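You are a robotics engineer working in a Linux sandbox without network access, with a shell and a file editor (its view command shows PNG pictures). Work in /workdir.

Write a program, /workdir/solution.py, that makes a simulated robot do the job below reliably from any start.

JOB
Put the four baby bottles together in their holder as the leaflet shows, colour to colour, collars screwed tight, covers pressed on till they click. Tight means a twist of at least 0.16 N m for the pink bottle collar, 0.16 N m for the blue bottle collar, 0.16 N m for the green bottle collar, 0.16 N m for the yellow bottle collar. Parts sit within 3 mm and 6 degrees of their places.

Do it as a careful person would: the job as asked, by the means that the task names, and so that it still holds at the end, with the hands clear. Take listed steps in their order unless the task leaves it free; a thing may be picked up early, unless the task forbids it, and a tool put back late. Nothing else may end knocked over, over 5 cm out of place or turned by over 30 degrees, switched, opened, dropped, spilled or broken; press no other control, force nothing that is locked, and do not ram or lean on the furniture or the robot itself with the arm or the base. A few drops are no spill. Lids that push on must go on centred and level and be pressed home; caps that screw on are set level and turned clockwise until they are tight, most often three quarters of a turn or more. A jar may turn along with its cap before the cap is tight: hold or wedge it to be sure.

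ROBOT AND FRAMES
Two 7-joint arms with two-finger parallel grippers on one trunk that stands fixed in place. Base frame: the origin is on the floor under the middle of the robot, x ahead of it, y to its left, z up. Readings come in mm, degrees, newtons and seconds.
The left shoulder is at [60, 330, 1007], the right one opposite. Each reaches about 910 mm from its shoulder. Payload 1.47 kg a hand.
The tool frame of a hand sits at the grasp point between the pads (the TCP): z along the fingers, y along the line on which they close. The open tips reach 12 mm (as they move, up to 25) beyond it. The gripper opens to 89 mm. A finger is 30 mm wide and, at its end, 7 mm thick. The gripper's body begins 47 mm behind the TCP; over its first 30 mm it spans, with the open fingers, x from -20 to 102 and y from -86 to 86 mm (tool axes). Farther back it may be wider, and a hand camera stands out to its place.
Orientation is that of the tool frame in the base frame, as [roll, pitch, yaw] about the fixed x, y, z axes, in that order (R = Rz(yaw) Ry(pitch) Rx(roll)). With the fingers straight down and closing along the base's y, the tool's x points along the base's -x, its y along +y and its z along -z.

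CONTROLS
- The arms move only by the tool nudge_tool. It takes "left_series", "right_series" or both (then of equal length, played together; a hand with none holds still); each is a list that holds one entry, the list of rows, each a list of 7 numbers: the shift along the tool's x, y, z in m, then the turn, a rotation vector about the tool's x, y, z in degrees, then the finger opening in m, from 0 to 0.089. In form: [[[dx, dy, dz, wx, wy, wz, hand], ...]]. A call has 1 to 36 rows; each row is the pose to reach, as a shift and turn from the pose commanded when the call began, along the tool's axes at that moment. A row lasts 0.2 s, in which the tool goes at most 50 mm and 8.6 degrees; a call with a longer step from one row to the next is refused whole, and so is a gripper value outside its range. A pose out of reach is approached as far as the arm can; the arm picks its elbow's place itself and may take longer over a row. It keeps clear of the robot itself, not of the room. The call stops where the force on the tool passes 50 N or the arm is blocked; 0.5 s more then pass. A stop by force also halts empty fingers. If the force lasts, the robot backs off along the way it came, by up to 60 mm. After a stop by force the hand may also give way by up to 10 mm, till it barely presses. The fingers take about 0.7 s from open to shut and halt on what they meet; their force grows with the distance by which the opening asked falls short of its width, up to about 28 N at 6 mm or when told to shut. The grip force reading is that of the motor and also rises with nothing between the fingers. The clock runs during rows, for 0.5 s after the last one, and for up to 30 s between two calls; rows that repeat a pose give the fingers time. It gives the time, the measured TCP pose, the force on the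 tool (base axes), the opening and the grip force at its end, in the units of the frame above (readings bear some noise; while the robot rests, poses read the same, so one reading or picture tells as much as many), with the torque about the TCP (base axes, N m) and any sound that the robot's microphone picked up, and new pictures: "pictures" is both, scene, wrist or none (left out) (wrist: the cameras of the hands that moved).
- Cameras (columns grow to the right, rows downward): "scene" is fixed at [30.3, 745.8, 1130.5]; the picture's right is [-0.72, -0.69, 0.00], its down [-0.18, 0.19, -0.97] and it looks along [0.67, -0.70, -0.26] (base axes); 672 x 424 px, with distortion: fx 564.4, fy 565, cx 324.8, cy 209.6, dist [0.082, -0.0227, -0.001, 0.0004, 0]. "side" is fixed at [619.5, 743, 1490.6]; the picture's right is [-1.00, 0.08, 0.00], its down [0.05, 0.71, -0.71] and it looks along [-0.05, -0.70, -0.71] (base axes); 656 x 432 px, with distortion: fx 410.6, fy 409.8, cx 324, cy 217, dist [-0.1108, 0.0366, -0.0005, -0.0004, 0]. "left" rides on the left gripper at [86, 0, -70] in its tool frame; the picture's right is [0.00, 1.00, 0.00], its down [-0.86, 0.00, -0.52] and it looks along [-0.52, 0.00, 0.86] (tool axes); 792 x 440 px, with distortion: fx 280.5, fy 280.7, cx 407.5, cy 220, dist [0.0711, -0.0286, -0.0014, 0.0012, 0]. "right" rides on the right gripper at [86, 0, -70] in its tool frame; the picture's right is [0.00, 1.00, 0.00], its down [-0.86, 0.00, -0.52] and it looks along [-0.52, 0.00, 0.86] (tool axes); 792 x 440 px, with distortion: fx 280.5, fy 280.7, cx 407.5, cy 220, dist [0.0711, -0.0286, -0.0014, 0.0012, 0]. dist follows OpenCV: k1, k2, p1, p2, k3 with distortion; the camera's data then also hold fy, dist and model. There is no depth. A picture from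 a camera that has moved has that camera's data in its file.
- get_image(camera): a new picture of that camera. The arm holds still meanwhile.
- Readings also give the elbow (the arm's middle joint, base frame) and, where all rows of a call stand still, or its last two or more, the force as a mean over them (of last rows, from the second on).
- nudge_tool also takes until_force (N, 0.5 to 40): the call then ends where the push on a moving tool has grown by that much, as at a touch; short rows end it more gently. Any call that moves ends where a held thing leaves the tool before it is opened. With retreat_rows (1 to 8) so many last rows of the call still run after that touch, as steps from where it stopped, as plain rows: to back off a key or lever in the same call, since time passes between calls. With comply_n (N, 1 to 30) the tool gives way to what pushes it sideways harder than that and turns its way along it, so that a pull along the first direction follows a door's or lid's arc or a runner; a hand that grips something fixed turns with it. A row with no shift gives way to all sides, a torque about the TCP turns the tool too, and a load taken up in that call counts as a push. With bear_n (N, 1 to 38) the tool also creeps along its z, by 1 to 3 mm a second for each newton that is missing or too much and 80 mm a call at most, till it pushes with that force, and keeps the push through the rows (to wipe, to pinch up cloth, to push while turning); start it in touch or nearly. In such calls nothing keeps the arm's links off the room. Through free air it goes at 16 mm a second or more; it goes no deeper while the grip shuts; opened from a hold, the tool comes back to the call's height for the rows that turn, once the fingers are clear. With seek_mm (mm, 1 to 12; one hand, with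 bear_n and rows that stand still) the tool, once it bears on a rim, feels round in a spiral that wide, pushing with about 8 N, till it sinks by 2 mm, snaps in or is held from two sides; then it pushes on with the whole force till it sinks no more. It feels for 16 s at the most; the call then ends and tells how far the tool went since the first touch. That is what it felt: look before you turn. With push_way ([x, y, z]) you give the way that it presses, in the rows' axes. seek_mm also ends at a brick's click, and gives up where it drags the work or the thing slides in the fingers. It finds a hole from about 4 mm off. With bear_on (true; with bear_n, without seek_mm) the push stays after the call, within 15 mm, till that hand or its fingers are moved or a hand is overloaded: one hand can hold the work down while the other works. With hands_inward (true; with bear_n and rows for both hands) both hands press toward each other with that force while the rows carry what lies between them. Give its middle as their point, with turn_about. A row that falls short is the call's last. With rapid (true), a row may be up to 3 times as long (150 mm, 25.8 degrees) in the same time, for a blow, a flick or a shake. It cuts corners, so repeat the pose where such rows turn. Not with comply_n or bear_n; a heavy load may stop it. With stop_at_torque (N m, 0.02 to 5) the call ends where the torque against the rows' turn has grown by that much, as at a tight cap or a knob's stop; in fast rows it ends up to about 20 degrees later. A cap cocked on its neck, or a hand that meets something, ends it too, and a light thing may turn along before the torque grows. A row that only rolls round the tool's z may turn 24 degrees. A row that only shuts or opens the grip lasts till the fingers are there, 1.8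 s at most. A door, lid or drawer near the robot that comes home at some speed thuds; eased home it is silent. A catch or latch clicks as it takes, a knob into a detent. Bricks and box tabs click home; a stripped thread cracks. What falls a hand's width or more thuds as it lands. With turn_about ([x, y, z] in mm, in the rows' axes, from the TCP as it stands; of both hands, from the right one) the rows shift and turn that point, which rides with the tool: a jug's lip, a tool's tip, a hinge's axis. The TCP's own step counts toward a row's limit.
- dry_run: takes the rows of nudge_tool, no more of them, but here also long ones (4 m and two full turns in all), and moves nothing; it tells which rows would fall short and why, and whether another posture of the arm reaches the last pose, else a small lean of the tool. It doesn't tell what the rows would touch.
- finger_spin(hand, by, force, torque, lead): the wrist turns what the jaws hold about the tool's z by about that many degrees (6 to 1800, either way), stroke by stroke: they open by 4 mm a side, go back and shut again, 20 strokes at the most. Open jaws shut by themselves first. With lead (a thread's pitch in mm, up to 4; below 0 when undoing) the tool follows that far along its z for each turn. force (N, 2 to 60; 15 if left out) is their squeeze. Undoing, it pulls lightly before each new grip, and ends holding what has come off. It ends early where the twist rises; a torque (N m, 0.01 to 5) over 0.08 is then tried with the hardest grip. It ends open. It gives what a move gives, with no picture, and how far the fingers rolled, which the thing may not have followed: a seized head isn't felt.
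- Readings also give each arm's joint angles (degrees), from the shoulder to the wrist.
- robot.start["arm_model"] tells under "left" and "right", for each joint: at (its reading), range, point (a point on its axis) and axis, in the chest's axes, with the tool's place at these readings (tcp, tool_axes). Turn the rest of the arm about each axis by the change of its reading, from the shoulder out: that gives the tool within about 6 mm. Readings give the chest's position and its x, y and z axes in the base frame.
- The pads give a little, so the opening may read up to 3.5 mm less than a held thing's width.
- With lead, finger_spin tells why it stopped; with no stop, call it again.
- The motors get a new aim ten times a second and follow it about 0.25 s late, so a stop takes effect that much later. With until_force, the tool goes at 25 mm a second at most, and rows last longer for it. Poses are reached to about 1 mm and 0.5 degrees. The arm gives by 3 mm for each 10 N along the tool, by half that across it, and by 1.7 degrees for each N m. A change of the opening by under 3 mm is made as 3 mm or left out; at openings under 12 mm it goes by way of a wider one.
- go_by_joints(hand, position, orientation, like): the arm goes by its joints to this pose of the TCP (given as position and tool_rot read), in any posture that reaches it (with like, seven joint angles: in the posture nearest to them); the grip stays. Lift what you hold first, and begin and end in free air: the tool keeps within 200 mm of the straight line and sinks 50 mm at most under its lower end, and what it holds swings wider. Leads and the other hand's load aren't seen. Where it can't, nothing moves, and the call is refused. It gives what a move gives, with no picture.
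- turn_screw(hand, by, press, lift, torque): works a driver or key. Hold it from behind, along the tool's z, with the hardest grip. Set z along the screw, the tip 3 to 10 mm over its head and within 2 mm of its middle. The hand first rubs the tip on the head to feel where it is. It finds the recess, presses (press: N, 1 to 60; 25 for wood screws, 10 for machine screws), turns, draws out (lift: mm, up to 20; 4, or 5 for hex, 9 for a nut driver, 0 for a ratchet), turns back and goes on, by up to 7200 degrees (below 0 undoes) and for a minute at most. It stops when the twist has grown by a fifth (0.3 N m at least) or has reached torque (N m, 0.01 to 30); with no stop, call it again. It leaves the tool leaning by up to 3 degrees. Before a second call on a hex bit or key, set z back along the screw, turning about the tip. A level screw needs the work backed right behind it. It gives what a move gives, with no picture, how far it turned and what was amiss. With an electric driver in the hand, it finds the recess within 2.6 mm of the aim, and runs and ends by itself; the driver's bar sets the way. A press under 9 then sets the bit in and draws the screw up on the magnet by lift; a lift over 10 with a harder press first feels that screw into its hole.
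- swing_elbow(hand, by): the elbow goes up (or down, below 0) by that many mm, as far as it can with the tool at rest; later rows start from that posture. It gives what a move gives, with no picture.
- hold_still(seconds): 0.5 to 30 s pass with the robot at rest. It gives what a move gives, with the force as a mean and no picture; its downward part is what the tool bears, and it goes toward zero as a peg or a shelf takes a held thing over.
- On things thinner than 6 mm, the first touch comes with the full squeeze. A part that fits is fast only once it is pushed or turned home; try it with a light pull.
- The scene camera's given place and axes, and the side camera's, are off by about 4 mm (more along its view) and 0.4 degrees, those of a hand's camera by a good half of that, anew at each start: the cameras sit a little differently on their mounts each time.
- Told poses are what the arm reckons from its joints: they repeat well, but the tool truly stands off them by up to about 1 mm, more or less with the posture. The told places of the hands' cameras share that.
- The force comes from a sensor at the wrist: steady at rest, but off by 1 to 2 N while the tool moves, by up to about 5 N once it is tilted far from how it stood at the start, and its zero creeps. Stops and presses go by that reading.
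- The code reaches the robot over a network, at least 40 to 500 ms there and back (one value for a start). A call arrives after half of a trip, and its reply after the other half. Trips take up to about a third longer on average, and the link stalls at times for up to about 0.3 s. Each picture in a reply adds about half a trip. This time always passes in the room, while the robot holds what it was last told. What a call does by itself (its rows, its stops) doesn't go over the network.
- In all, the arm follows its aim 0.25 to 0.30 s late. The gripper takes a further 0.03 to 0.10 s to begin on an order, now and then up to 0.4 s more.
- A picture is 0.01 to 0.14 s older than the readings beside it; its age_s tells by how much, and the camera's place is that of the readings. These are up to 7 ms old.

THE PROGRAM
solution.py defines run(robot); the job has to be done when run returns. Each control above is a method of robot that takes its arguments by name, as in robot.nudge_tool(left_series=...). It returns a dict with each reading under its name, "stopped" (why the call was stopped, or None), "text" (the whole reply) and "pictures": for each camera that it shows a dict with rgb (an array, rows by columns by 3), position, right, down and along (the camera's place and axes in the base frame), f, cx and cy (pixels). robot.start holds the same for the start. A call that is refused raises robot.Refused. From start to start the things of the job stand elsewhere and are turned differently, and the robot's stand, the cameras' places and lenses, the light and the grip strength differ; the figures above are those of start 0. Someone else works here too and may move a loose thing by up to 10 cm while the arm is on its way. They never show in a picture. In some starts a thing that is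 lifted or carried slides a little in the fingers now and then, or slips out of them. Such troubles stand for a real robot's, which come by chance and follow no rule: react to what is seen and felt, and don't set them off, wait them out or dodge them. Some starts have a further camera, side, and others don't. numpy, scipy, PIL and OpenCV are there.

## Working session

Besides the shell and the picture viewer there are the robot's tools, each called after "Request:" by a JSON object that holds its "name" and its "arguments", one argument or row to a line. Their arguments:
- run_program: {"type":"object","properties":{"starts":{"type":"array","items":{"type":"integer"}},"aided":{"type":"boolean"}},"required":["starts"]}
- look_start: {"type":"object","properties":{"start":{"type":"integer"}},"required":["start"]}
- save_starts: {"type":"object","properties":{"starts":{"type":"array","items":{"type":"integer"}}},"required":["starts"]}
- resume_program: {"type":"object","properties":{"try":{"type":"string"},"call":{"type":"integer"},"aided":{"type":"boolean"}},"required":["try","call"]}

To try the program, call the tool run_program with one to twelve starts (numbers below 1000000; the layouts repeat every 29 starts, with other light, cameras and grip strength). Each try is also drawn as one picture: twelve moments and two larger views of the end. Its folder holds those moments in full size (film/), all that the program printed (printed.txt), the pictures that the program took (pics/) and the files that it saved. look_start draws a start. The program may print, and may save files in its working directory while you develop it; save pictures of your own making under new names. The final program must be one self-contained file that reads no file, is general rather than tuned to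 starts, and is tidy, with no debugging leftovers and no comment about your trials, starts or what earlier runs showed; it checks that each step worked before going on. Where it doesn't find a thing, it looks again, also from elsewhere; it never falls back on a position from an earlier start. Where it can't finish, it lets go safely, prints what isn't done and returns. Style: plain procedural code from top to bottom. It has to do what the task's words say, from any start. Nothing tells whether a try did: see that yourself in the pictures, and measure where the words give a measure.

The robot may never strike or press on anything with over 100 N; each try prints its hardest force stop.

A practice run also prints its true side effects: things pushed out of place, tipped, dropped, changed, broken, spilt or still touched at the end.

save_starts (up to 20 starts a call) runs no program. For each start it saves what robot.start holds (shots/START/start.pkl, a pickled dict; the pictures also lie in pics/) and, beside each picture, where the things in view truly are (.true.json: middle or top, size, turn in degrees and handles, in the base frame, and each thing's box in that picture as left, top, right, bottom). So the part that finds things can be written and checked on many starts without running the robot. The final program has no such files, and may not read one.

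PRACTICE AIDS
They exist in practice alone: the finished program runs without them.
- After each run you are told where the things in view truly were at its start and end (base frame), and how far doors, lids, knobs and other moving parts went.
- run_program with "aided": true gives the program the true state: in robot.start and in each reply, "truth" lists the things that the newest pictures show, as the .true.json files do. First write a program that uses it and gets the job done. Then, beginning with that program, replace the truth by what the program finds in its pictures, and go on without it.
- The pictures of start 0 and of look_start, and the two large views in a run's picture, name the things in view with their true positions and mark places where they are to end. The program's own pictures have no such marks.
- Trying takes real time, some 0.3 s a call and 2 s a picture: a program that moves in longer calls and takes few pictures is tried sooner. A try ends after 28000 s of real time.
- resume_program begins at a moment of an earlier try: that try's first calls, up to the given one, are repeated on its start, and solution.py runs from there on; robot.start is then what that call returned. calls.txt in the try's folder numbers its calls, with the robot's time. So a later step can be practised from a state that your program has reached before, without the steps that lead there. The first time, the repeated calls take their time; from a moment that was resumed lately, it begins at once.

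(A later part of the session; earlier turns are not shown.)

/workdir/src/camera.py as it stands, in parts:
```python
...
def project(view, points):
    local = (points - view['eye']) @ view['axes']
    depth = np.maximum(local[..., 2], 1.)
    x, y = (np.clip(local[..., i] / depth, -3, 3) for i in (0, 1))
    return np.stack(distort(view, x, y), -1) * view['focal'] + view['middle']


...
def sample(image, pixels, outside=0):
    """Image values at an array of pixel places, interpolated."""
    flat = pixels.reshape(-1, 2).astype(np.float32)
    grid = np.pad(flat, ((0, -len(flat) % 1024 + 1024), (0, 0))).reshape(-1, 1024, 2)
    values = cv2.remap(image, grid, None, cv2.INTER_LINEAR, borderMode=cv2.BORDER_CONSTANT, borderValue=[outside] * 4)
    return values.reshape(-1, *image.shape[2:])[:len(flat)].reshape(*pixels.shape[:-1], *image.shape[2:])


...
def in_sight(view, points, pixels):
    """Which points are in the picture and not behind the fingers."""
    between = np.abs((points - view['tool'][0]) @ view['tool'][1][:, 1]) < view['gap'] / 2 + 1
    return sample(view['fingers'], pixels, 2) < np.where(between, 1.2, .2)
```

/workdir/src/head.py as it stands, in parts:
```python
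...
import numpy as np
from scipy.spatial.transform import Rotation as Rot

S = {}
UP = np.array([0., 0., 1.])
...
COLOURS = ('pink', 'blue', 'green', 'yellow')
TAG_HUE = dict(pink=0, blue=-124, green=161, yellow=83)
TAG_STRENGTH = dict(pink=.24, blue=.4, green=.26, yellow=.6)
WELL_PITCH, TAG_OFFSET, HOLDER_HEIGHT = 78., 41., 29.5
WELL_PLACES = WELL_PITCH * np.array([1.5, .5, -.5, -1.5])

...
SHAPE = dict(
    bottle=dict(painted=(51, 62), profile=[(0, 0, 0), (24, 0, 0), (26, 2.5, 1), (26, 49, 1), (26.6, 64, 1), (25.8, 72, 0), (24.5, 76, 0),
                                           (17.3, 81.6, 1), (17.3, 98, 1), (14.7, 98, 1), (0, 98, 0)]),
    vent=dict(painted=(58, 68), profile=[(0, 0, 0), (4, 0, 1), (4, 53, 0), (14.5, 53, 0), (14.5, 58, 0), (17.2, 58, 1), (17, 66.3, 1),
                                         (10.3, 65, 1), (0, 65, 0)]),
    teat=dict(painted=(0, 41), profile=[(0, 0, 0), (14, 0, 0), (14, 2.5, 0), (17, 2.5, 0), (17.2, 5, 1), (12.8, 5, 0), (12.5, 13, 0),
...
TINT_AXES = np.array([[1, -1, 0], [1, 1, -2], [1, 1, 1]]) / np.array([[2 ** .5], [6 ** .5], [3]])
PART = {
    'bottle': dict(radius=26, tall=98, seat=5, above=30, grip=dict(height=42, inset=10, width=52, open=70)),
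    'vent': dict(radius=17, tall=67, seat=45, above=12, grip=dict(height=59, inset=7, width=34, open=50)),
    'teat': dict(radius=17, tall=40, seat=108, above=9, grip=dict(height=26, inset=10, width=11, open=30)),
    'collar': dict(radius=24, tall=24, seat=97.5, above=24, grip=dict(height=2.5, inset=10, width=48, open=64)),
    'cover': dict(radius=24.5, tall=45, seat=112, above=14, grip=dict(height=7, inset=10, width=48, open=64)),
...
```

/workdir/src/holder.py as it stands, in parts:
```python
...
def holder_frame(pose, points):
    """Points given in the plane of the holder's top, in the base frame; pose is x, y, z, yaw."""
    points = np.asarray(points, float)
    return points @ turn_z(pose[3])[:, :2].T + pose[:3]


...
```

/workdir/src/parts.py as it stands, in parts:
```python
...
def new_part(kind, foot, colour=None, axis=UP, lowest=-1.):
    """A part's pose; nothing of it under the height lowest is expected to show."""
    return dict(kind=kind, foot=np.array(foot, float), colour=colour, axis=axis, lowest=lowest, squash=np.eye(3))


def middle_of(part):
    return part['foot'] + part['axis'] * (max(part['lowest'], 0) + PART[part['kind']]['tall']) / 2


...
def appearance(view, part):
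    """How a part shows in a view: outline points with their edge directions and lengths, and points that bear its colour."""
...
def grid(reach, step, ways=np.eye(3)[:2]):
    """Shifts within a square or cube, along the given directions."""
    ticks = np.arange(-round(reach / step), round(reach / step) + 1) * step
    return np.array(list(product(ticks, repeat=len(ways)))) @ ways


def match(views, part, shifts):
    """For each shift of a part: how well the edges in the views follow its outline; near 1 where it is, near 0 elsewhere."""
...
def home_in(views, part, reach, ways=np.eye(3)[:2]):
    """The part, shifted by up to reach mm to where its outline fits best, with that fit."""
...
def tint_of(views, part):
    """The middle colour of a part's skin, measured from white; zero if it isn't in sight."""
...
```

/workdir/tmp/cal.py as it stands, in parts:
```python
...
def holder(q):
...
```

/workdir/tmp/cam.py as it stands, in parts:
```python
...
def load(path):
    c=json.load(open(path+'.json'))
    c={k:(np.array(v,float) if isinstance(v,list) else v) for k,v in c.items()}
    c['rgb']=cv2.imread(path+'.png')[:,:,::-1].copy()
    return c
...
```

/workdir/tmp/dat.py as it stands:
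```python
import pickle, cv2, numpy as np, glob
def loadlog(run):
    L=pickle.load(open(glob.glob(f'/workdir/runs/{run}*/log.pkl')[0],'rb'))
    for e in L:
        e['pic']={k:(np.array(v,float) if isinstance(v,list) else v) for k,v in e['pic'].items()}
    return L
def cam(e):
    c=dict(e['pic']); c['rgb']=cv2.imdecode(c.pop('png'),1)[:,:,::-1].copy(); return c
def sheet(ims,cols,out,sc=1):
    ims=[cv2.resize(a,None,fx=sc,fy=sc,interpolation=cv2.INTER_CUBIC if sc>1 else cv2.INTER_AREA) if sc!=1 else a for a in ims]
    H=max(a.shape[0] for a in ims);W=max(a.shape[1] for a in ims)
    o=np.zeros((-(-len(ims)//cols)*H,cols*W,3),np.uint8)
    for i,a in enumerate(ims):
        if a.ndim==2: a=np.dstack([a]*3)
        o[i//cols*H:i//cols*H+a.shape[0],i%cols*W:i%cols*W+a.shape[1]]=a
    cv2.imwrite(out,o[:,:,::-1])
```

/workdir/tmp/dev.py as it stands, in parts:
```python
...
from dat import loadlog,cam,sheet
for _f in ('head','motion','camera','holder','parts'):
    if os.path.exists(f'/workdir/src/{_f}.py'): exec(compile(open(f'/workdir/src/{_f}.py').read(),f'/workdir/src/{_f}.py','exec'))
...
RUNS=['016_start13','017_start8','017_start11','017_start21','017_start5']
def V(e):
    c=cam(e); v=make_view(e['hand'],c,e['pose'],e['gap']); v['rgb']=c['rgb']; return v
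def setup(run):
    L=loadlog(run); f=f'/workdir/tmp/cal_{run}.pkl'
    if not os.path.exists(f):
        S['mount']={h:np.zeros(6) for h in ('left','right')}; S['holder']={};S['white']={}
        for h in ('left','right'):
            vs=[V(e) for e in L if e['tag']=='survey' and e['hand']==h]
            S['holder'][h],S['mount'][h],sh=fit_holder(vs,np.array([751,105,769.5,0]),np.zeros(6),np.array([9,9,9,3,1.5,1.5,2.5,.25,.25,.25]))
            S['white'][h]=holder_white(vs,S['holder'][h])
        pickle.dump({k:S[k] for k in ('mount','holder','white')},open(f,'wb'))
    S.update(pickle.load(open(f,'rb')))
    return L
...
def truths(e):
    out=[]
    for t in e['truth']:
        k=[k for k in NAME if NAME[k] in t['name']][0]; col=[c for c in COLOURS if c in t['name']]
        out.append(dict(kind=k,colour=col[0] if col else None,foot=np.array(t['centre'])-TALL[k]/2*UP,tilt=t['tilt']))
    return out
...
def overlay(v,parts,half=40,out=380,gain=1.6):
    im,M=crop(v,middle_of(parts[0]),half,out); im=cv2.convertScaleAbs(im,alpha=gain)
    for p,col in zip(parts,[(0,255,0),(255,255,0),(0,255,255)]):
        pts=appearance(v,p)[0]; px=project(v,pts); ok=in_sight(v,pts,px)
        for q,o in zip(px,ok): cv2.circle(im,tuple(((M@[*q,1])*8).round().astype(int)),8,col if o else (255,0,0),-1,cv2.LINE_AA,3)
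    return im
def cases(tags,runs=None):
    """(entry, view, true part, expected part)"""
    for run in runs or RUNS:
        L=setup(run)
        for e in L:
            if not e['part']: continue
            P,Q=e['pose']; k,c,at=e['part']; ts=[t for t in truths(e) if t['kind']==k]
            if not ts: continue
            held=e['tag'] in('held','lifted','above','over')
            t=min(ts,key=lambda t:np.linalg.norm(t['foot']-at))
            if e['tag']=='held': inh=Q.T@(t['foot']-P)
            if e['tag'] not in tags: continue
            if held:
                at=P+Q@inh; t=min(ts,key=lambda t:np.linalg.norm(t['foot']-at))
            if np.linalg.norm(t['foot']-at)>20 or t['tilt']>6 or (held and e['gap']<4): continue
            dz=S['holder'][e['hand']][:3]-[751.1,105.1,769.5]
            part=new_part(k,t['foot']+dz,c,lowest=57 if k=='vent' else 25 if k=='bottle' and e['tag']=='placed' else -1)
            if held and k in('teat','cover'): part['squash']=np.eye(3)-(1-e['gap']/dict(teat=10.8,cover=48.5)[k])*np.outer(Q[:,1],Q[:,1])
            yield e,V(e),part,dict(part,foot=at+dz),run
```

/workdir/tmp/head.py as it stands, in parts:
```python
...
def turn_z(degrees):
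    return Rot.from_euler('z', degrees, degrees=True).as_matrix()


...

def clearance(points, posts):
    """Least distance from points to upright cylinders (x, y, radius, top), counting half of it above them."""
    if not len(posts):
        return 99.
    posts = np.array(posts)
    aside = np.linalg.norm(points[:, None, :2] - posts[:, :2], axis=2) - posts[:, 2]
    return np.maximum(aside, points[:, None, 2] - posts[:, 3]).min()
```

```bash
cd /workdir && cat > src/scene.py <<'E'

# ---------------------------------------------------------------- what is on the table

def table_height():
    return S['holder'][2] - HOLDER_HEIGHT


def on_holder(points, margin=0):
    local = (np.asarray(points)[..., :2] - S['holder'][:2]) @ turn_z(S['holder'][3])[:2, :2]
    return np.all(np.abs(local - HOLDER_MIDDLE) < HOLDER_HALF + margin, axis=-1)


def name_colour(views, part):
    """Give a part the colour that it shows; False if no part of its kind looks like that."""
    red, yellow, _ = tint_of(views, part)
    hue, strength = np.degrees(np.arctan2(yellow, red)), np.hypot(red, yellow)
    if part['kind'] == 'vent':
        return strength < .2
    if part['kind'] == 'teat':
        return abs(hue - TEAT_HUE) < 12 and .25 < strength < .55
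    misses = {colour: abs((hue - HUE[colour] + 180) % 360 - 180) for colour in COLOURS}
    part['colour'] = min(misses, key=misses.get)
    return part['kind'] == 'bottle' or (misses[part['colour']] < 30 and strength > .08)


def fit_peaks(views, part, low, high):
    """Where between two corners a part of this kind and attitude may be, likeliest first."""
    middle = np.r_[(low + high) / 2, middle_of(part)[2]]
    step = 2.4 * min(np.linalg.norm(view['eye'] - middle) / view['focal'][0] for view in views)
    shifts = grid(10 * step, step)
    xs, ys = (np.arange(a + 10 * step, b + 10 * step, 21 * step) for a, b in zip(low, high))
    fits = np.block([[match(views, dict(part, foot=np.array([x, y, part['foot'][2]])), shifts).reshape(21, 21) for y in ys] for x in xs])
    peaks = np.argwhere((fits == maximum_filter(fits, int(24 / step))) & (fits > .5 * PART[part['kind']]['least_fit']))
    peaks = peaks[np.argsort(-fits[tuple(peaks.T)])]
    return [dict(part, foot=np.r_[low + peak * step, part['foot'][2]]) for peak in peaks]


def merit(part):
    return part['fit'] / PART[part['kind']]['least_fit']


def find_standing(views, low, high, kinds=ORDER):
    """The parts that stand between two corners, off the holder."""
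    found = []
    for kind in kinds:
        model = new_part(kind, [0, 0, table_height() + PART[kind]['stand']], lowest=PART[kind]['lowest'])
        peaks = [part for part in fit_peaks(views, model, low, high) if not on_holder(part['foot'], 8)]
        found += [part for part in (home_in(views, part, 4) for part in peaks[:12]) if merit(part) > 1 and name_colour(views, part)]
    kept = []
    for part in sorted(found, key=merit, reverse=True):
        if all(np.linalg.norm(part['foot'][:2] - other['foot'][:2]) > 30 for other in kept):
            kept.append(part)
    return kept


def map_table(views, low, high):
    """The table's outline, and upright cylinders (x, y, radius, top) wherever something other than the holder covers it."""
    cells = np.stack(np.meshgrid(*(np.arange(a, b, 8.) for a, b in zip(low, high)), [table_height()], indexing='ij'), -1)[:, :, 0]

    def tints(points):
        for view in views:
            pixels = project(view, points)
            yield (sample(view['log'], pixels) - S['white'][view['hand']]) @ TINT_AXES.T, in_sight(view, points, pixels)

    near = on_holder(cells, 130) & ~on_holder(cells, 10)
    bare = np.median(np.concatenate([tint[seen & near] for tint, seen in tints(cells)]), axis=0)
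    tops = np.full(cells.shape[:2], CLUTTER_HEIGHT)
    for height in (45, 30, 15, 0):
        for tint, seen in tints(cells + height * UP):
            tops[seen & (np.linalg.norm((tint - bare) * [1, 1, .06], axis=-1) < .085)] = height
    pieces, _ = label(binary_opening(tops == 0, np.ones((2, 2))))
    table = pieces == np.bincount(pieces[near & (pieces > 0)]).argmax()
    outline = ConvexHull(cells[table][:, :2]).equations
    covered = (tops > 0) & (inside_table(cells, outline) > 6) & ~on_holder(cells, 6)
    return outline, np.column_stack([cells[covered][:, :2], np.full(covered.sum(), 6), table_height() + tops[covered]])


def inside_table(points, outline):
    """How far points lie inside the table's outline."""
    return -(np.asarray(points)[..., :2] @ outline[:, :2].T + outline[:, 2]).max(-1)
E
python - <<'E'
s=open('src/head.py').read()
s=s.replace("from scipy.spatial.transform","from scipy.ndimage import binary_opening, label, maximum_filter\nfrom scipy.spatial import ConvexHull\nfrom scipy.spatial.transform")
s=s.replace("TAG_HUE = dict(pink=0, blue=-124, green=161, yellow=83)","ORDER = ('bottle', 'vent', 'teat', 'collar', 'cover')\nHUE, TEAT_HUE = dict(pink=0, blue=-123, green=161, yellow=82), 73")
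s=s.replace("WELL_PLACES =","HOLDER_MIDDLE, HOLDER_HALF = np.array([-7., 0.]), np.array([46., 160.])\nCLUTTER_HEIGHT = 64\nWELL_PLACES =")
s=s[:s.index('PART = {')]+'''PART = dict(
    bottle=dict(radius=26, tall=98, stand=0, seat=5, lowest=-1, least_fit=.5, grip=dict(height=42, inset=10, width=52, open=70)),
    vent=dict(radius=17, tall=67, stand=10.5, seat=45, lowest=57, least_fit=.6, grip=dict(height=59, inset=7, width=34, open=50)),
    teat=dict(radius=17, tall=40, stand=0, seat=108, lowest=-1, least_fit=.45, grip=dict(height=26, inset=10, width=11, open=30)),
    collar=dict(radius=24, tall=24, stand=0, seat=97.5, lowest=-1, least_fit=.75, grip=dict(height=2.5, inset=10, width=48, open=64)),
    cover=dict(radius=24.5, tall=45, stand=0, seat=112, lowest=-1, least_fit=.62, grip=dict(height=7, inset=10, width=48, open=64)))
'''
open('src/head.py','w').write(s)
s=open('src/holder.py').read().replace('TAG_HUE','HUE'); open('src/holder.py','w').write(s)
s=open('tmp/dev.py').read().replace("'holder','parts')","'holder','parts','scene')")
s=s.replace("    S.update(pickle.load(open(f,'rb')))","    S.update(pickle.load(open(f,'rb'))); S['holders']=S['holder']; S['holder']=(S['holders']['left']+S['holders']['right'])/2").replace("dz=S['holder'][e['hand']]","dz=S['holders'][e['hand']]")
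open('tmp/dev.py','w').write(s)
E
cd tmp && cat > t11.py <<'E'
from dev import *
ims=[]
for run in RUNS:
    L=setup(run); t0=time.time()
    vs=[V(e) for e in L if e['tag']=='survey']; vs=[vs[i] for i in (0,1,2,5,6,7)]
    lo=S['holder'][:2]-[290,480]; hi=S['holder'][:2]+[170,420]
    F=find_standing(vs,lo,hi); t1=time.time()
    print(run,len(F),'%.0fs'%(t1-t0))
    for k in ORDER:
        print('  ',k,*['%s(%.0f,%.0f) %.2f h%.0f/%.2f'%((p['colour'] or '')[:2],*p['foot'][:2],p['fit'],np.degrees(np.arctan2(*tint_of(vs,p)[1::-1])),np.hypot(*tint_of(vs,p)[:2])) for p in F if p['kind']==k])
    o,posts=map_table(vs,lo,hi)
    im=np.zeros((470,910,3),np.uint8); X,Y=np.meshgrid(hi[0]-np.arange(470),hi[1]-np.arange(910),indexing='ij')
    im[inside_table(np.dstack([X,Y]),o)>0]=(40,60,90)
    for x,y,r,z in posts: cv2.circle(im,(int(hi[1]-y),int(hi[0]-x)),4,(int(60+3*(z-table_height())),)*3,-1)
    for p in F: cv2.circle(im,(int(hi[1]-p['foot'][1]),int(hi[0]-p['foot'][0])),int(PART[p['kind']]['radius']),(255,0,0),1)
    ims.append(im)
sheet(ims,2,'a.png',.9)
E
python t11.py
```

```text
016_start13 20 29s
   bottle gr(606,303) 0.84 h165/0.40 pi(766,303) 0.77 h6/0.39 bl(622,403) 0.77 h-122/0.57 ye(761,417) 0.76 h82/0.92
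   vent (749,-152) 1.36 h71/0.02 (829,-200) 1.36 h70/0.01 (765,-216) 1.34 h76/0.02 (813,-136) 1.32 h67/0.01
   teat (662,192) 1.02 h74/0.37 (665,71) 1.00 h74/0.37 (677,291) 0.98 h73/0.37 (660,10) 0.97 h74/0.38
   collar ye(585,141) 1.32 h81/0.67 pi(578,69) 1.27 h-1/0.33 bl(557,211) 1.24 h-121/0.54 gr(573,-28) 1.19 h169/0.33
   cover ye(663,-189) 0.99 h78/0.38 pi(674,-80) 0.94 h1/0.21 bl(566,-129) 0.89 h-117/0.31 gr(573,-238) 0.83 h164/0.18
017_start8 20 29s
   bottle ye(760,373) 0.82 h81/0.83 pi(685,293) 0.80 h4/0.38 bl(581,424) 0.79 h-125/0.69 gr(565,339) 0.72 h170/0.42
   vent (815,-228) 1.29 h65/0.01 (737,-176) 1.28 h71/0.02 (750,-240) 1.27 h71/0.03 (802,-163) 1.23 h70/0.01
   teat (635,58) 0.94 h74/0.37 (663,198) 0.94 h74/0.35 (662,137) 0.91 h74/0.36 (643,-10) 0.89 h74/0.37
   collar ye(562,148) 1.26 h80/0.64 pi(565,75) 1.17 h-1/0.33 bl(543,239) 1.10 h-122/0.54 gr(564,-24) 1.01 h172/0.31
   cover ye(658,-176) 0.97 h79/0.36 pi(646,-82) 0.88 h-3/0.20 bl(555,-110) 0.78 h-117/0.32 gr(570,-237) 0.77 h172/0.18
017_start11 20 28s
   bottle bl(628,415) 0.81 h-124/0.64 gr(551,289) 0.79 h170/0.40 ye(813,422) 0.76 h82/0.88 pi(720,314) 0.75 h4/0.40
   vent (727,-232) 1.18 h67/0.03 (793,-229) 1.14 h58/0.02 (724,-167) 1.13 h66/0.03 (790,-164) 1.07 h65/0.03
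   teat (671,226) 0.83 h73/0.36 (655,125) 0.81 h73/0.36 (617,-13) 0.80 h73/0.37 (667,49) 0.76 h73/0.37
   collar ye(559,143) 1.29 h81/0.70 pi(571,60) 1.19 h-1/0.32 gr(546,-24) 1.10 h169/0.29 bl(563,216) 1.09 h-123/0.57
   cover pi(647,-114) 0.95 h1/0.21 ye(650,-223) 0.93 h77/0.37 bl(565,-118) 0.92 h-116/0.30 gr(565,-227) 0.88 h164/0.17
017_start21 20 29s
   bottle gr(574,298) 0.82 h169/0.41 pi(770,316) 0.79 h3/0.38 bl(612,422) 0.75 h-122/0.57 ye(755,411) 0.75 h81/0.82
   vent (845,-181) 1.20 h71/0.01 (787,-150) 1.18 h74/0.01 (756,-209) 1.17 h72/0.01 (814,-239) 1.11 h64/0.01
   teat (636,208) 0.91 h74/0.36 (647,125) 0.88 h74/0.37 (654,-40) 0.82 h74/0.37 (679,59) 0.77 h74/0.36
   collar ye(564,167) 1.16 h81/0.65 pi(586,72) 1.10 h-2/0.33 bl(681,311) 1.03 h-122/0.58 gr(580,-40) 0.99 h172/0.31
   cover ye(621,-241) 0.94 h78/0.34 pi(675,-112) 0.87 h-2/0.20 bl(594,-121) 0.80 h-117/0.31 gr(547,-230) 0.78 h168/0.18
017_start5 20 29s
   bottle gr(597,312) 0.82 h163/0.42 ye(638,419) 0.81 h82/0.85 bl(552,418) 0.78 h-125/0.66 pi(711,291) 0.73 h8/0.40
   vent (798,-145) 1.45 h69/0.03 (769,-234) 1.45 h68/0.06 (739,-175) 1.42 h68/0.06 (828,-204) 1.34 h68/0.05
   teat (668,206) 0.90 h74/0.36 (668,52) 0.90 h74/0.38 (668,-21) 0.89 h74/0.38 (679,121) 0.81 h74/0.37
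   collar ye(577,151) 1.06 h82/0.70 pi(568,75) 1.03 h0/0.31 gr(574,-16) 1.03 h165/0.30 bl(583,232) 0.99 h-123/0.51
   cover ye(657,-209) 1.04 h78/0.39 pi(662,-97) 1.01 h3/0.21 bl(558,-102) 0.91 h-117/0.29 gr(579,-246) 0.89 h163/0.17
```

View /workdir/tmp/a.png

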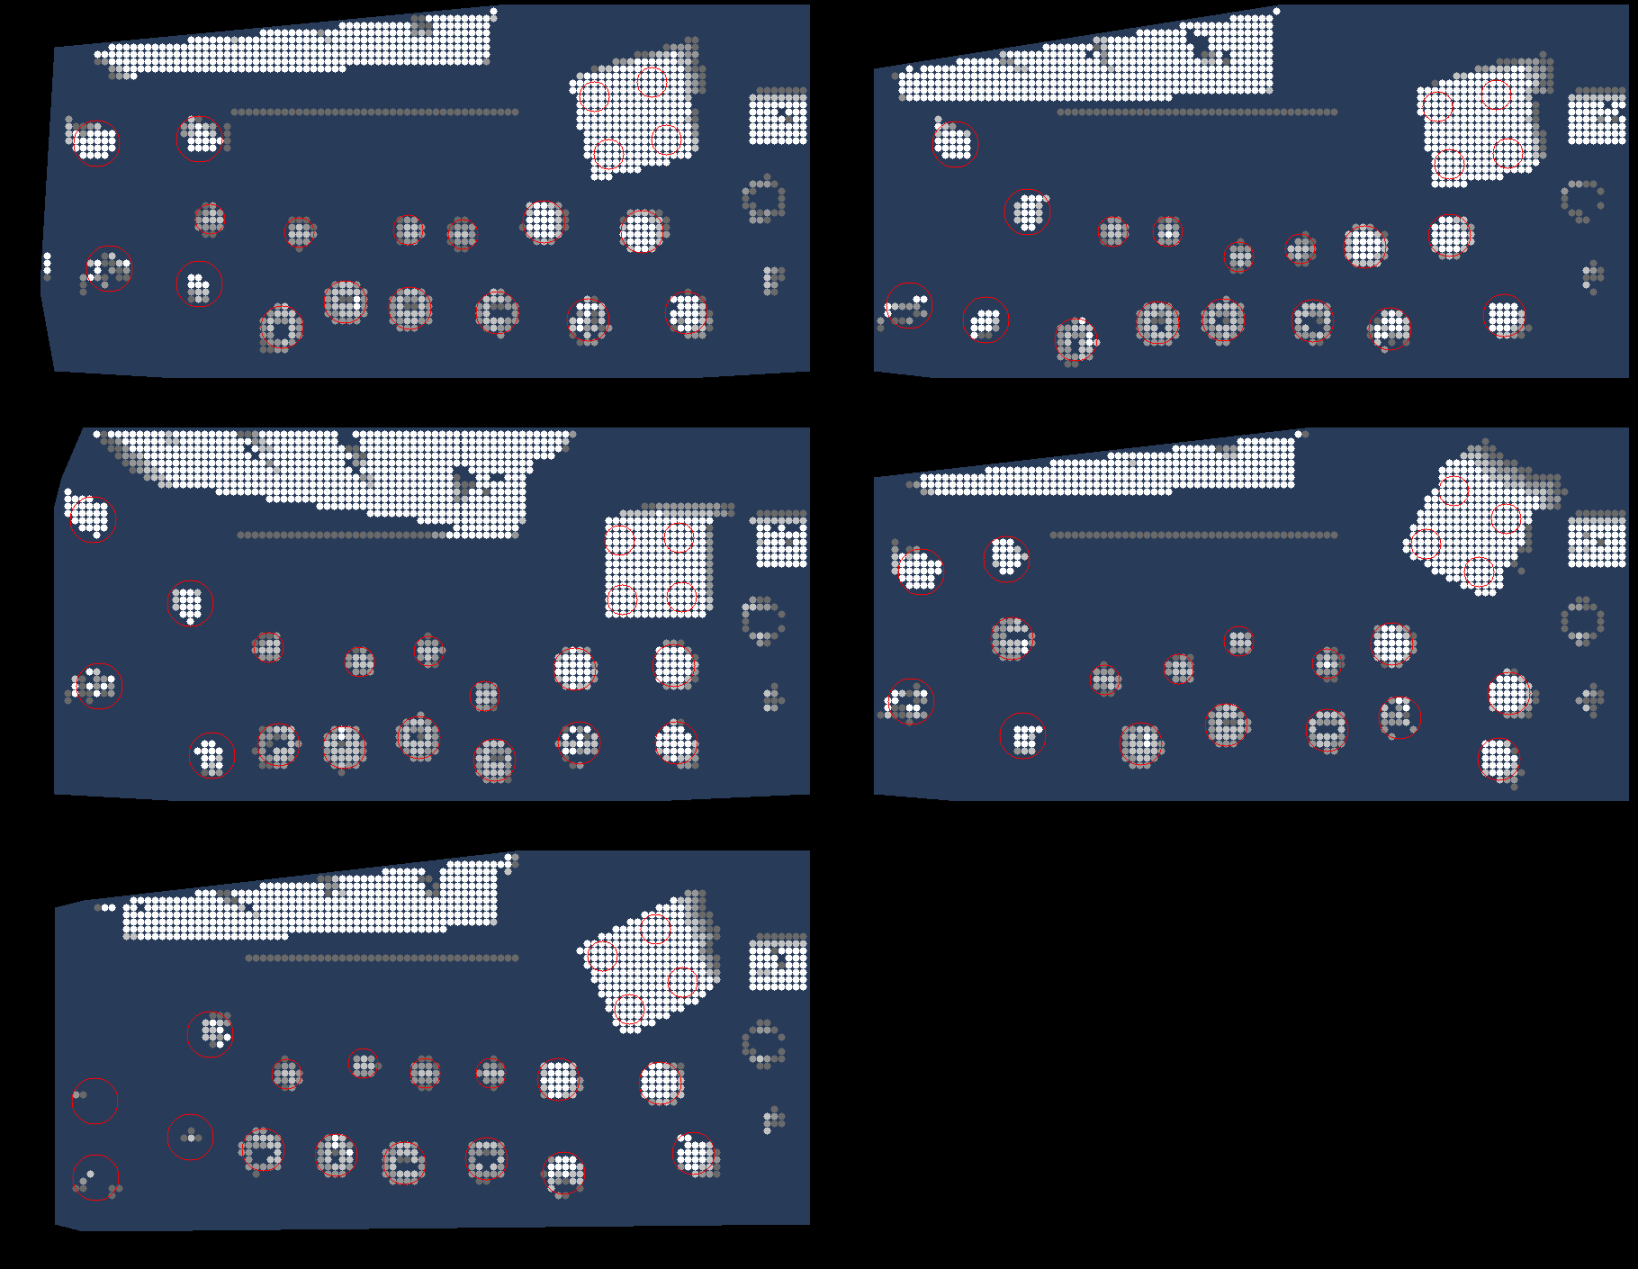

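```bash
cd /workdir/tmp && cat > t12.py <<'E'
from dev import *
L=setup(RUNS[3]); v=V(L[5]); h=S['holders']['left']
for name,pts in (('x',[(x,39*0) for x in np.arange(-62,52,2.)]),('y+',[(0,y) for y in np.arange(148,170,2.)]),('y-',[(0,-y) for y in np.arange(148,170,2.)])):
    g=np.exp(sample(v['log'],project(v,holder_frame(h,pts)))).mean(1); print(name,[p for p,a,b in zip(pts,g,g[1:]) if abs(a-b)>15])
fp=[];n=0;miss=0;t0=time.time()
for run in RUNS[1:]:
    L=setup(run); vs=[V(e) for e in L if e['tag']=='survey']; vs=[vs[i] for i in (0,2,5,7)]
    extra=[p for p in find_standing(vs,np.array([520,-270.]),np.array([700,260.]),('collar','cover')) if p['colour'] in('green','yellow')]
    for e in L:
        if e['tag']!='far': continue
        v=V(e); at=e['part'][2]; T=truths(e)+extra; n+=1
        F=find_standing([v],at[:2]-100,at[:2]+100)
        for p in F:
            ok=[t for t in T if t['kind']==p['kind'] and np.linalg.norm(t['foot'][:2]-p['foot'][:2])<8]
            if not ok: fp.append((run[-2:],p['kind'],p['foot'][:2].round().tolist(),round(merit(p),2)))
            elif ok[0]['colour']!=p['colour']: fp.append((run[-2:],'colour',p['kind'],ok[0]['colour'],p['colour']))
print(n,(time.time()-t0)/n,fp)
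E
python t12.py
```

```text
x [(np.float64(-54.0), 0), (np.float64(-52.0), 0), (np.float64(38.0), 0), (np.float64(40.0), 0), (np.float64(44.0), 0)]
y+ [(0, np.float64(158.0)), (0, np.float64(160.0))]
y- [(0, np.float64(-158.0)), (0, np.float64(-160.0))]
65 1.158394773189838 [('t8', 'colour', 'bottle', 'yellow', 'pink'), ('t8', 'colour', 'bottle', 'blue', 'pink'), ('t8', 'colour', 'bottle', 'green', 'pink'), ('t8', 'colour', 'bottle', 'blue', 'pink'), ('t8', 'vent', [720.0, -300.0], np.float64(1.34)), ('t8', 'vent', [688.0, -188.0], np.float64(1.01)), ('t8', 'vent', [738.0, -296.0], np.float64(1.27)), ('t8', 'teat', [664.0, 129.0], np.float64(1.15)), ('t8', 'teat', [551.0, 147.0], np.float64(1.12)), ('t8', 'cover', [571.0, 146.0], np.float64(1.42)), ('t8', 'cover', [571.0, 151.0], np.float64(1.24)), ('t8', 'teat', [554.0, 160.0], np.float64(1.93)), ('t8', 'vent', [603.0, -114.0], np.float64(1.19)), ('11', 'colour', 'bottle', 'yellow', 'pink'), ('11', 'vent', [718.0, 324.0], np.float64(1.01)), ('11', 'colour', 'bottle', 'green', 'pink'), ('11', 'colour', 'bottle', 'blue', 'pink'), ('11', 'vent', [579.0, -26.0], np.float64(1.07)), ('11', 'cover', [578.0, 57.0], np.float64(1.35)), ('11', 'cover', [568.0, 137.0], np.float64(1.1)), ('11', 'vent', [588.0, -11.0], np.float64(1.06)), ('11', 'cover', [572.0, 215.0], np.float64(1.39)), ('11', 'collar', [545.0, -25.0], np.float64(1.62)), ('11', 'cover', [557.0, -32.0], np.float64(1.1)), ('11', 'collar', [546.0, -24.0], np.float64(1.55)), ('11', 'vent', [640.0, -206.0], np.float64(1.1)), ('11', 'vent', [573.0, -216.0], np.float64(1.01)), ('21', 'colour', 'bottle', 'yellow', 'pink'), ('21', 'colour', 'bottle', 'green', 'pink'), ('21', 'bottle', [585.0, 202.0], np.float64(1.01)), ('21', 'colour', 'bottle', 'blue', 'pink'), ('21', 'cover',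 [679.0, 319.0], np.float64(1.09)), ('21', 'vent', [739.0, -299.0], np.float64(1.18)), ('21', 'cover', [586.0, -42.0], np.float64(1.24)), ('21', 'vent', [617.0, -19.0], np.float64(1.12)), ('21', 'teat', [556.0, 163.0], np.float64(1.81)), ('21', 'cover', [583.0, -33.0], np.float64(1.12)), ('21', 'vent', [562.0, -219.0], np.float64(1.01)), ('t5', 'colour', 'bottle', 'yellow', 'pink'), ('t5', 'colour', 'bottle', 'green', 'pink'), ('t5', 'colour', 'bottle', 'blue', 'pink'), ('t5', 'vent', [688.0, -204.0], np.float64(1.04)), ('t5', 'cover', [673.0, -214.0], np.float64(1.11)), ('t5', 'vent', [722.0, -300.0], np.float64(1.11)), ('t5', 'cover', [579.0, -17.0], np.float64(1.17)), ('t5', 'cover', [575.0, 74.0], np.float64(1.38)), ('t5', 'cover', [579.0, -12.0], np.float64(1.27)), ('t5', 'cover', [584.0, 152.0], np.float64(1.4)), ('t5', 'cover', [574.0, 77.0], np.float64(1.02)), ('t5', 'cover', [590.0, 234.0], np.float64(1.19)), ('t5', 'cover', [583.0, 153.0], np.float64(1.04)), ('t5', 'teat', [571.0, 165.0], np.float64(1.85)), ('t5', 'vent', [642.0, -192.0], np.float64(1.16)), ('t5', 'cover', [574.0, -23.0], np.float64(1.1))]
```

```bash
cd /workdir && cat >> src/scene.py <<'E'


def posts_of(part):
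    """Upright cylinders (x, y, radius, top) that enclose a part."""
    lean = np.hypot(*part['axis'][:2])
    return [(*(part['foot'] + height * part['axis'])[:2], radius, (part['foot'] + height * part['axis'])[2] + radius * lean)
            for radius, height in SHAPE[part['kind']]['rings']]


def in_plain_view(view, part, others):
    """Whether a view would show a part whole, with neither the fingers nor other parts in front of it."""
    points = appearance(view, part)[0][::4]
    rays = points[:, None] + (view['eye'] - points)[:, None] * np.linspace(.05, .7, 14)[:, None]
    posts = [post for other in others if other is not part for post in posts_of(other)]
    hidden = (clearances(rays.reshape(-1, 3), posts) < 0).reshape(len(points), -1).any(1)
    return np.mean(in_sight(view, points, project(view, points)) & ~hidden) > .85
E
python - <<'E'
s=open('src/head.py').read()
for k,r in dict(bottle="[(26, 0), (26, 25), (26, 50), (26, 76), (17.5, 98)]",vent="[(4, 0), (4, 15), (4, 30), (4, 45), (17, 58), (17, 67)]",teat="[(17, 5), (12.5, 21), (5.5, 40)]",collar="[(24, 0), (24, 19), (21.5, 24)]",cover="[(24.5, 0), (24, 32), (20, 45)]").items():
    i=s.index(k+'=dict(painted'); j=s.index('profile=',i)
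    s=s[:j]+'rings=%s,\n'%r+' '*(len(k)+10)+s[j:]
open('src/head.py','w').write(s)
s=open('src/motion.py').read()
s=s[:s.index('def clearance')]+'''def clearances(points, posts):
    """How far each point stays from the nearest of some upright cylinders (x, y, radius, top)."""
    posts = np.array([(0, 0, 0, -1e3), *posts])
    aside = np.linalg.norm(points[:, None, :2] - posts[:, :2], axis=2) - posts[:, 2]
    return np.maximum(aside, points[:, None, 2] - posts[:, 3]).min(1)
'''
open('src/motion.py','w').write(s)
E
cd tmp && cat > t13.py <<'E'
from dev import *
R={};ims=[]
for run in RUNS[1:]:
    L=setup(run); vs=[V(e) for e in L if e['tag']=='survey']; vs=[vs[i] for i in (0,2,5,7)]
    extra=[p for p in find_standing(vs,np.array([520,-270.]),np.array([700,260.]),('collar','cover')) if p['colour'] in('green','yellow')]
    first=[new_part(t['kind'],t['foot'],t['colour'],lowest=PART[t['kind']]['lowest']) for t in truths(L[0])]
    for e in L:
        if e['tag'] not in('far','near','placed'): continue
        v=V(e); at=e['part'][2]; dz=S['holders'][e['hand']][:3]-[751.1,105.1,769.5]
        T=[new_part(t['kind'],t['foot']+dz,t['colour'],lowest=PART[t['kind']]['lowest']) for t in truths(e) if t['tilt']<4]+extra
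        for p in T:
            tgt=np.linalg.norm(p['foot']-at)<6 and p['kind']==e['part'][0]
            if tgt:
                if on_holder(p['foot']): p=dict(p,lowest=dict(bottle=25,vent=57,teat=2,collar=-1,cover=-1)[p['kind']])
                R.setdefault((p['kind'],'target',e['tag']),[]).append(home_in([v],p,4)['fit'])
            elif e['tag']=='far' and not on_holder(p['foot']) and np.linalg.norm((p['foot']-at)[:2])<200 and in_plain_view(v,p,T):
                f=home_in([v],p,4); R.setdefault((p['kind'],'other',''),[]).append(f['fit'])
                if merit(f)<1 and len(ims)<10: ims.append(overlay(v,[f],50,300))
        if e['tag']=='far':
            for p in first:
                if min(np.linalg.norm(p['foot'][:2]-t['foot'][:2]) for t in T)>20 and np.linalg.norm((p['foot']-at)[:2])<200 and in_plain_view(v,p,T):
                    R.setdefault((p['kind'],'absent',''),[]).append(home_in([v],p,10)['fit'])
        if e['tag']=='placed':
            k=e['part'][0]; n=ORDER.index(k)
            if n<4:
                nk=ORDER[n+1]; p=new_part(nk,np.r_[at[:2],740+PART[nk]['seat']]+dz,lowest=PART[nk]['lowest'])
                R.setdefault((nk,'notyet',''),[]).append(home_in([v],p,8)['fit'])
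for k in sorted(R): print(*k,len(R[k]),np.percentile(R[k],[0,10,50,90,100]))
if ims: sheet(ims,5,'a.png')
E
python t13.py
```

```text
bottle absent  24 [0.03 0.04 0.08 0.14 0.19]
bottle other  11 [0.66 0.8  0.92 1.06 1.08]
bottle target far 17 [0.81 0.88 0.93 0.97 1.02]
bottle target near 16 [0.9  0.93 1.02 1.12 1.16]
bottle target placed 16 [0.77 0.79 0.84 0.9  0.98]
collar absent  3 [0.04 0.04 0.05 0.05 0.05]
collar notyet  16 [0.44 0.49 0.55 0.57 0.63]
collar other  32 [1.12 1.14 1.26 1.33 1.39]
collar target far 8 [1.12 1.14 1.18 1.26 1.28]
collar target near 8 [1.13 1.14 1.19 1.25 1.26]
collar target placed 6 [0.9  0.91 0.98 1.01 1.02]
cover absent  3 [0.03 0.03 0.04 0.06 0.06]
cover notyet  7 [0.02 0.16 0.28 0.31 0.32]
cover other  45 [0.64 0.86 1.03 1.12 1.21]
cover target far 7 [1.01 1.02 1.07 1.1  1.11]
cover target near 7 [1.04 1.05 1.08 1.12 1.12]
cover target placed 6 [0.87 0.89 0.93 0.97 0.98]
teat absent  51 [0.02 0.04 0.08 0.17 0.24]
teat notyet  17 [0.55 0.55 0.6  0.67 0.73]
teat other  27 [0.66 0.77 0.87 1.08 1.18]
teat target far 16 [0.6  0.66 0.77 0.84 0.93]
teat target near 16 [0.88 0.92 1.02 1.1  1.12]
teat target placed 16 [0.58 0.61 0.71 0.82 0.9 ]
vent absent  18 [0.18 0.21 0.27 0.32 0.37]
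vent notyet  16 [0.56 0.58 0.6  0.62 0.65]
vent other  16 [1.28 1.3  1.38 1.51 1.54]
vent target far 17 [1.15 1.28 1.4  1.53 1.56]
vent target near 17 [0.75 1.03 1.25 1.45 1.53]
vent target placed 17 [0.72 0.76 0.96 1.08 1.2 ]
```

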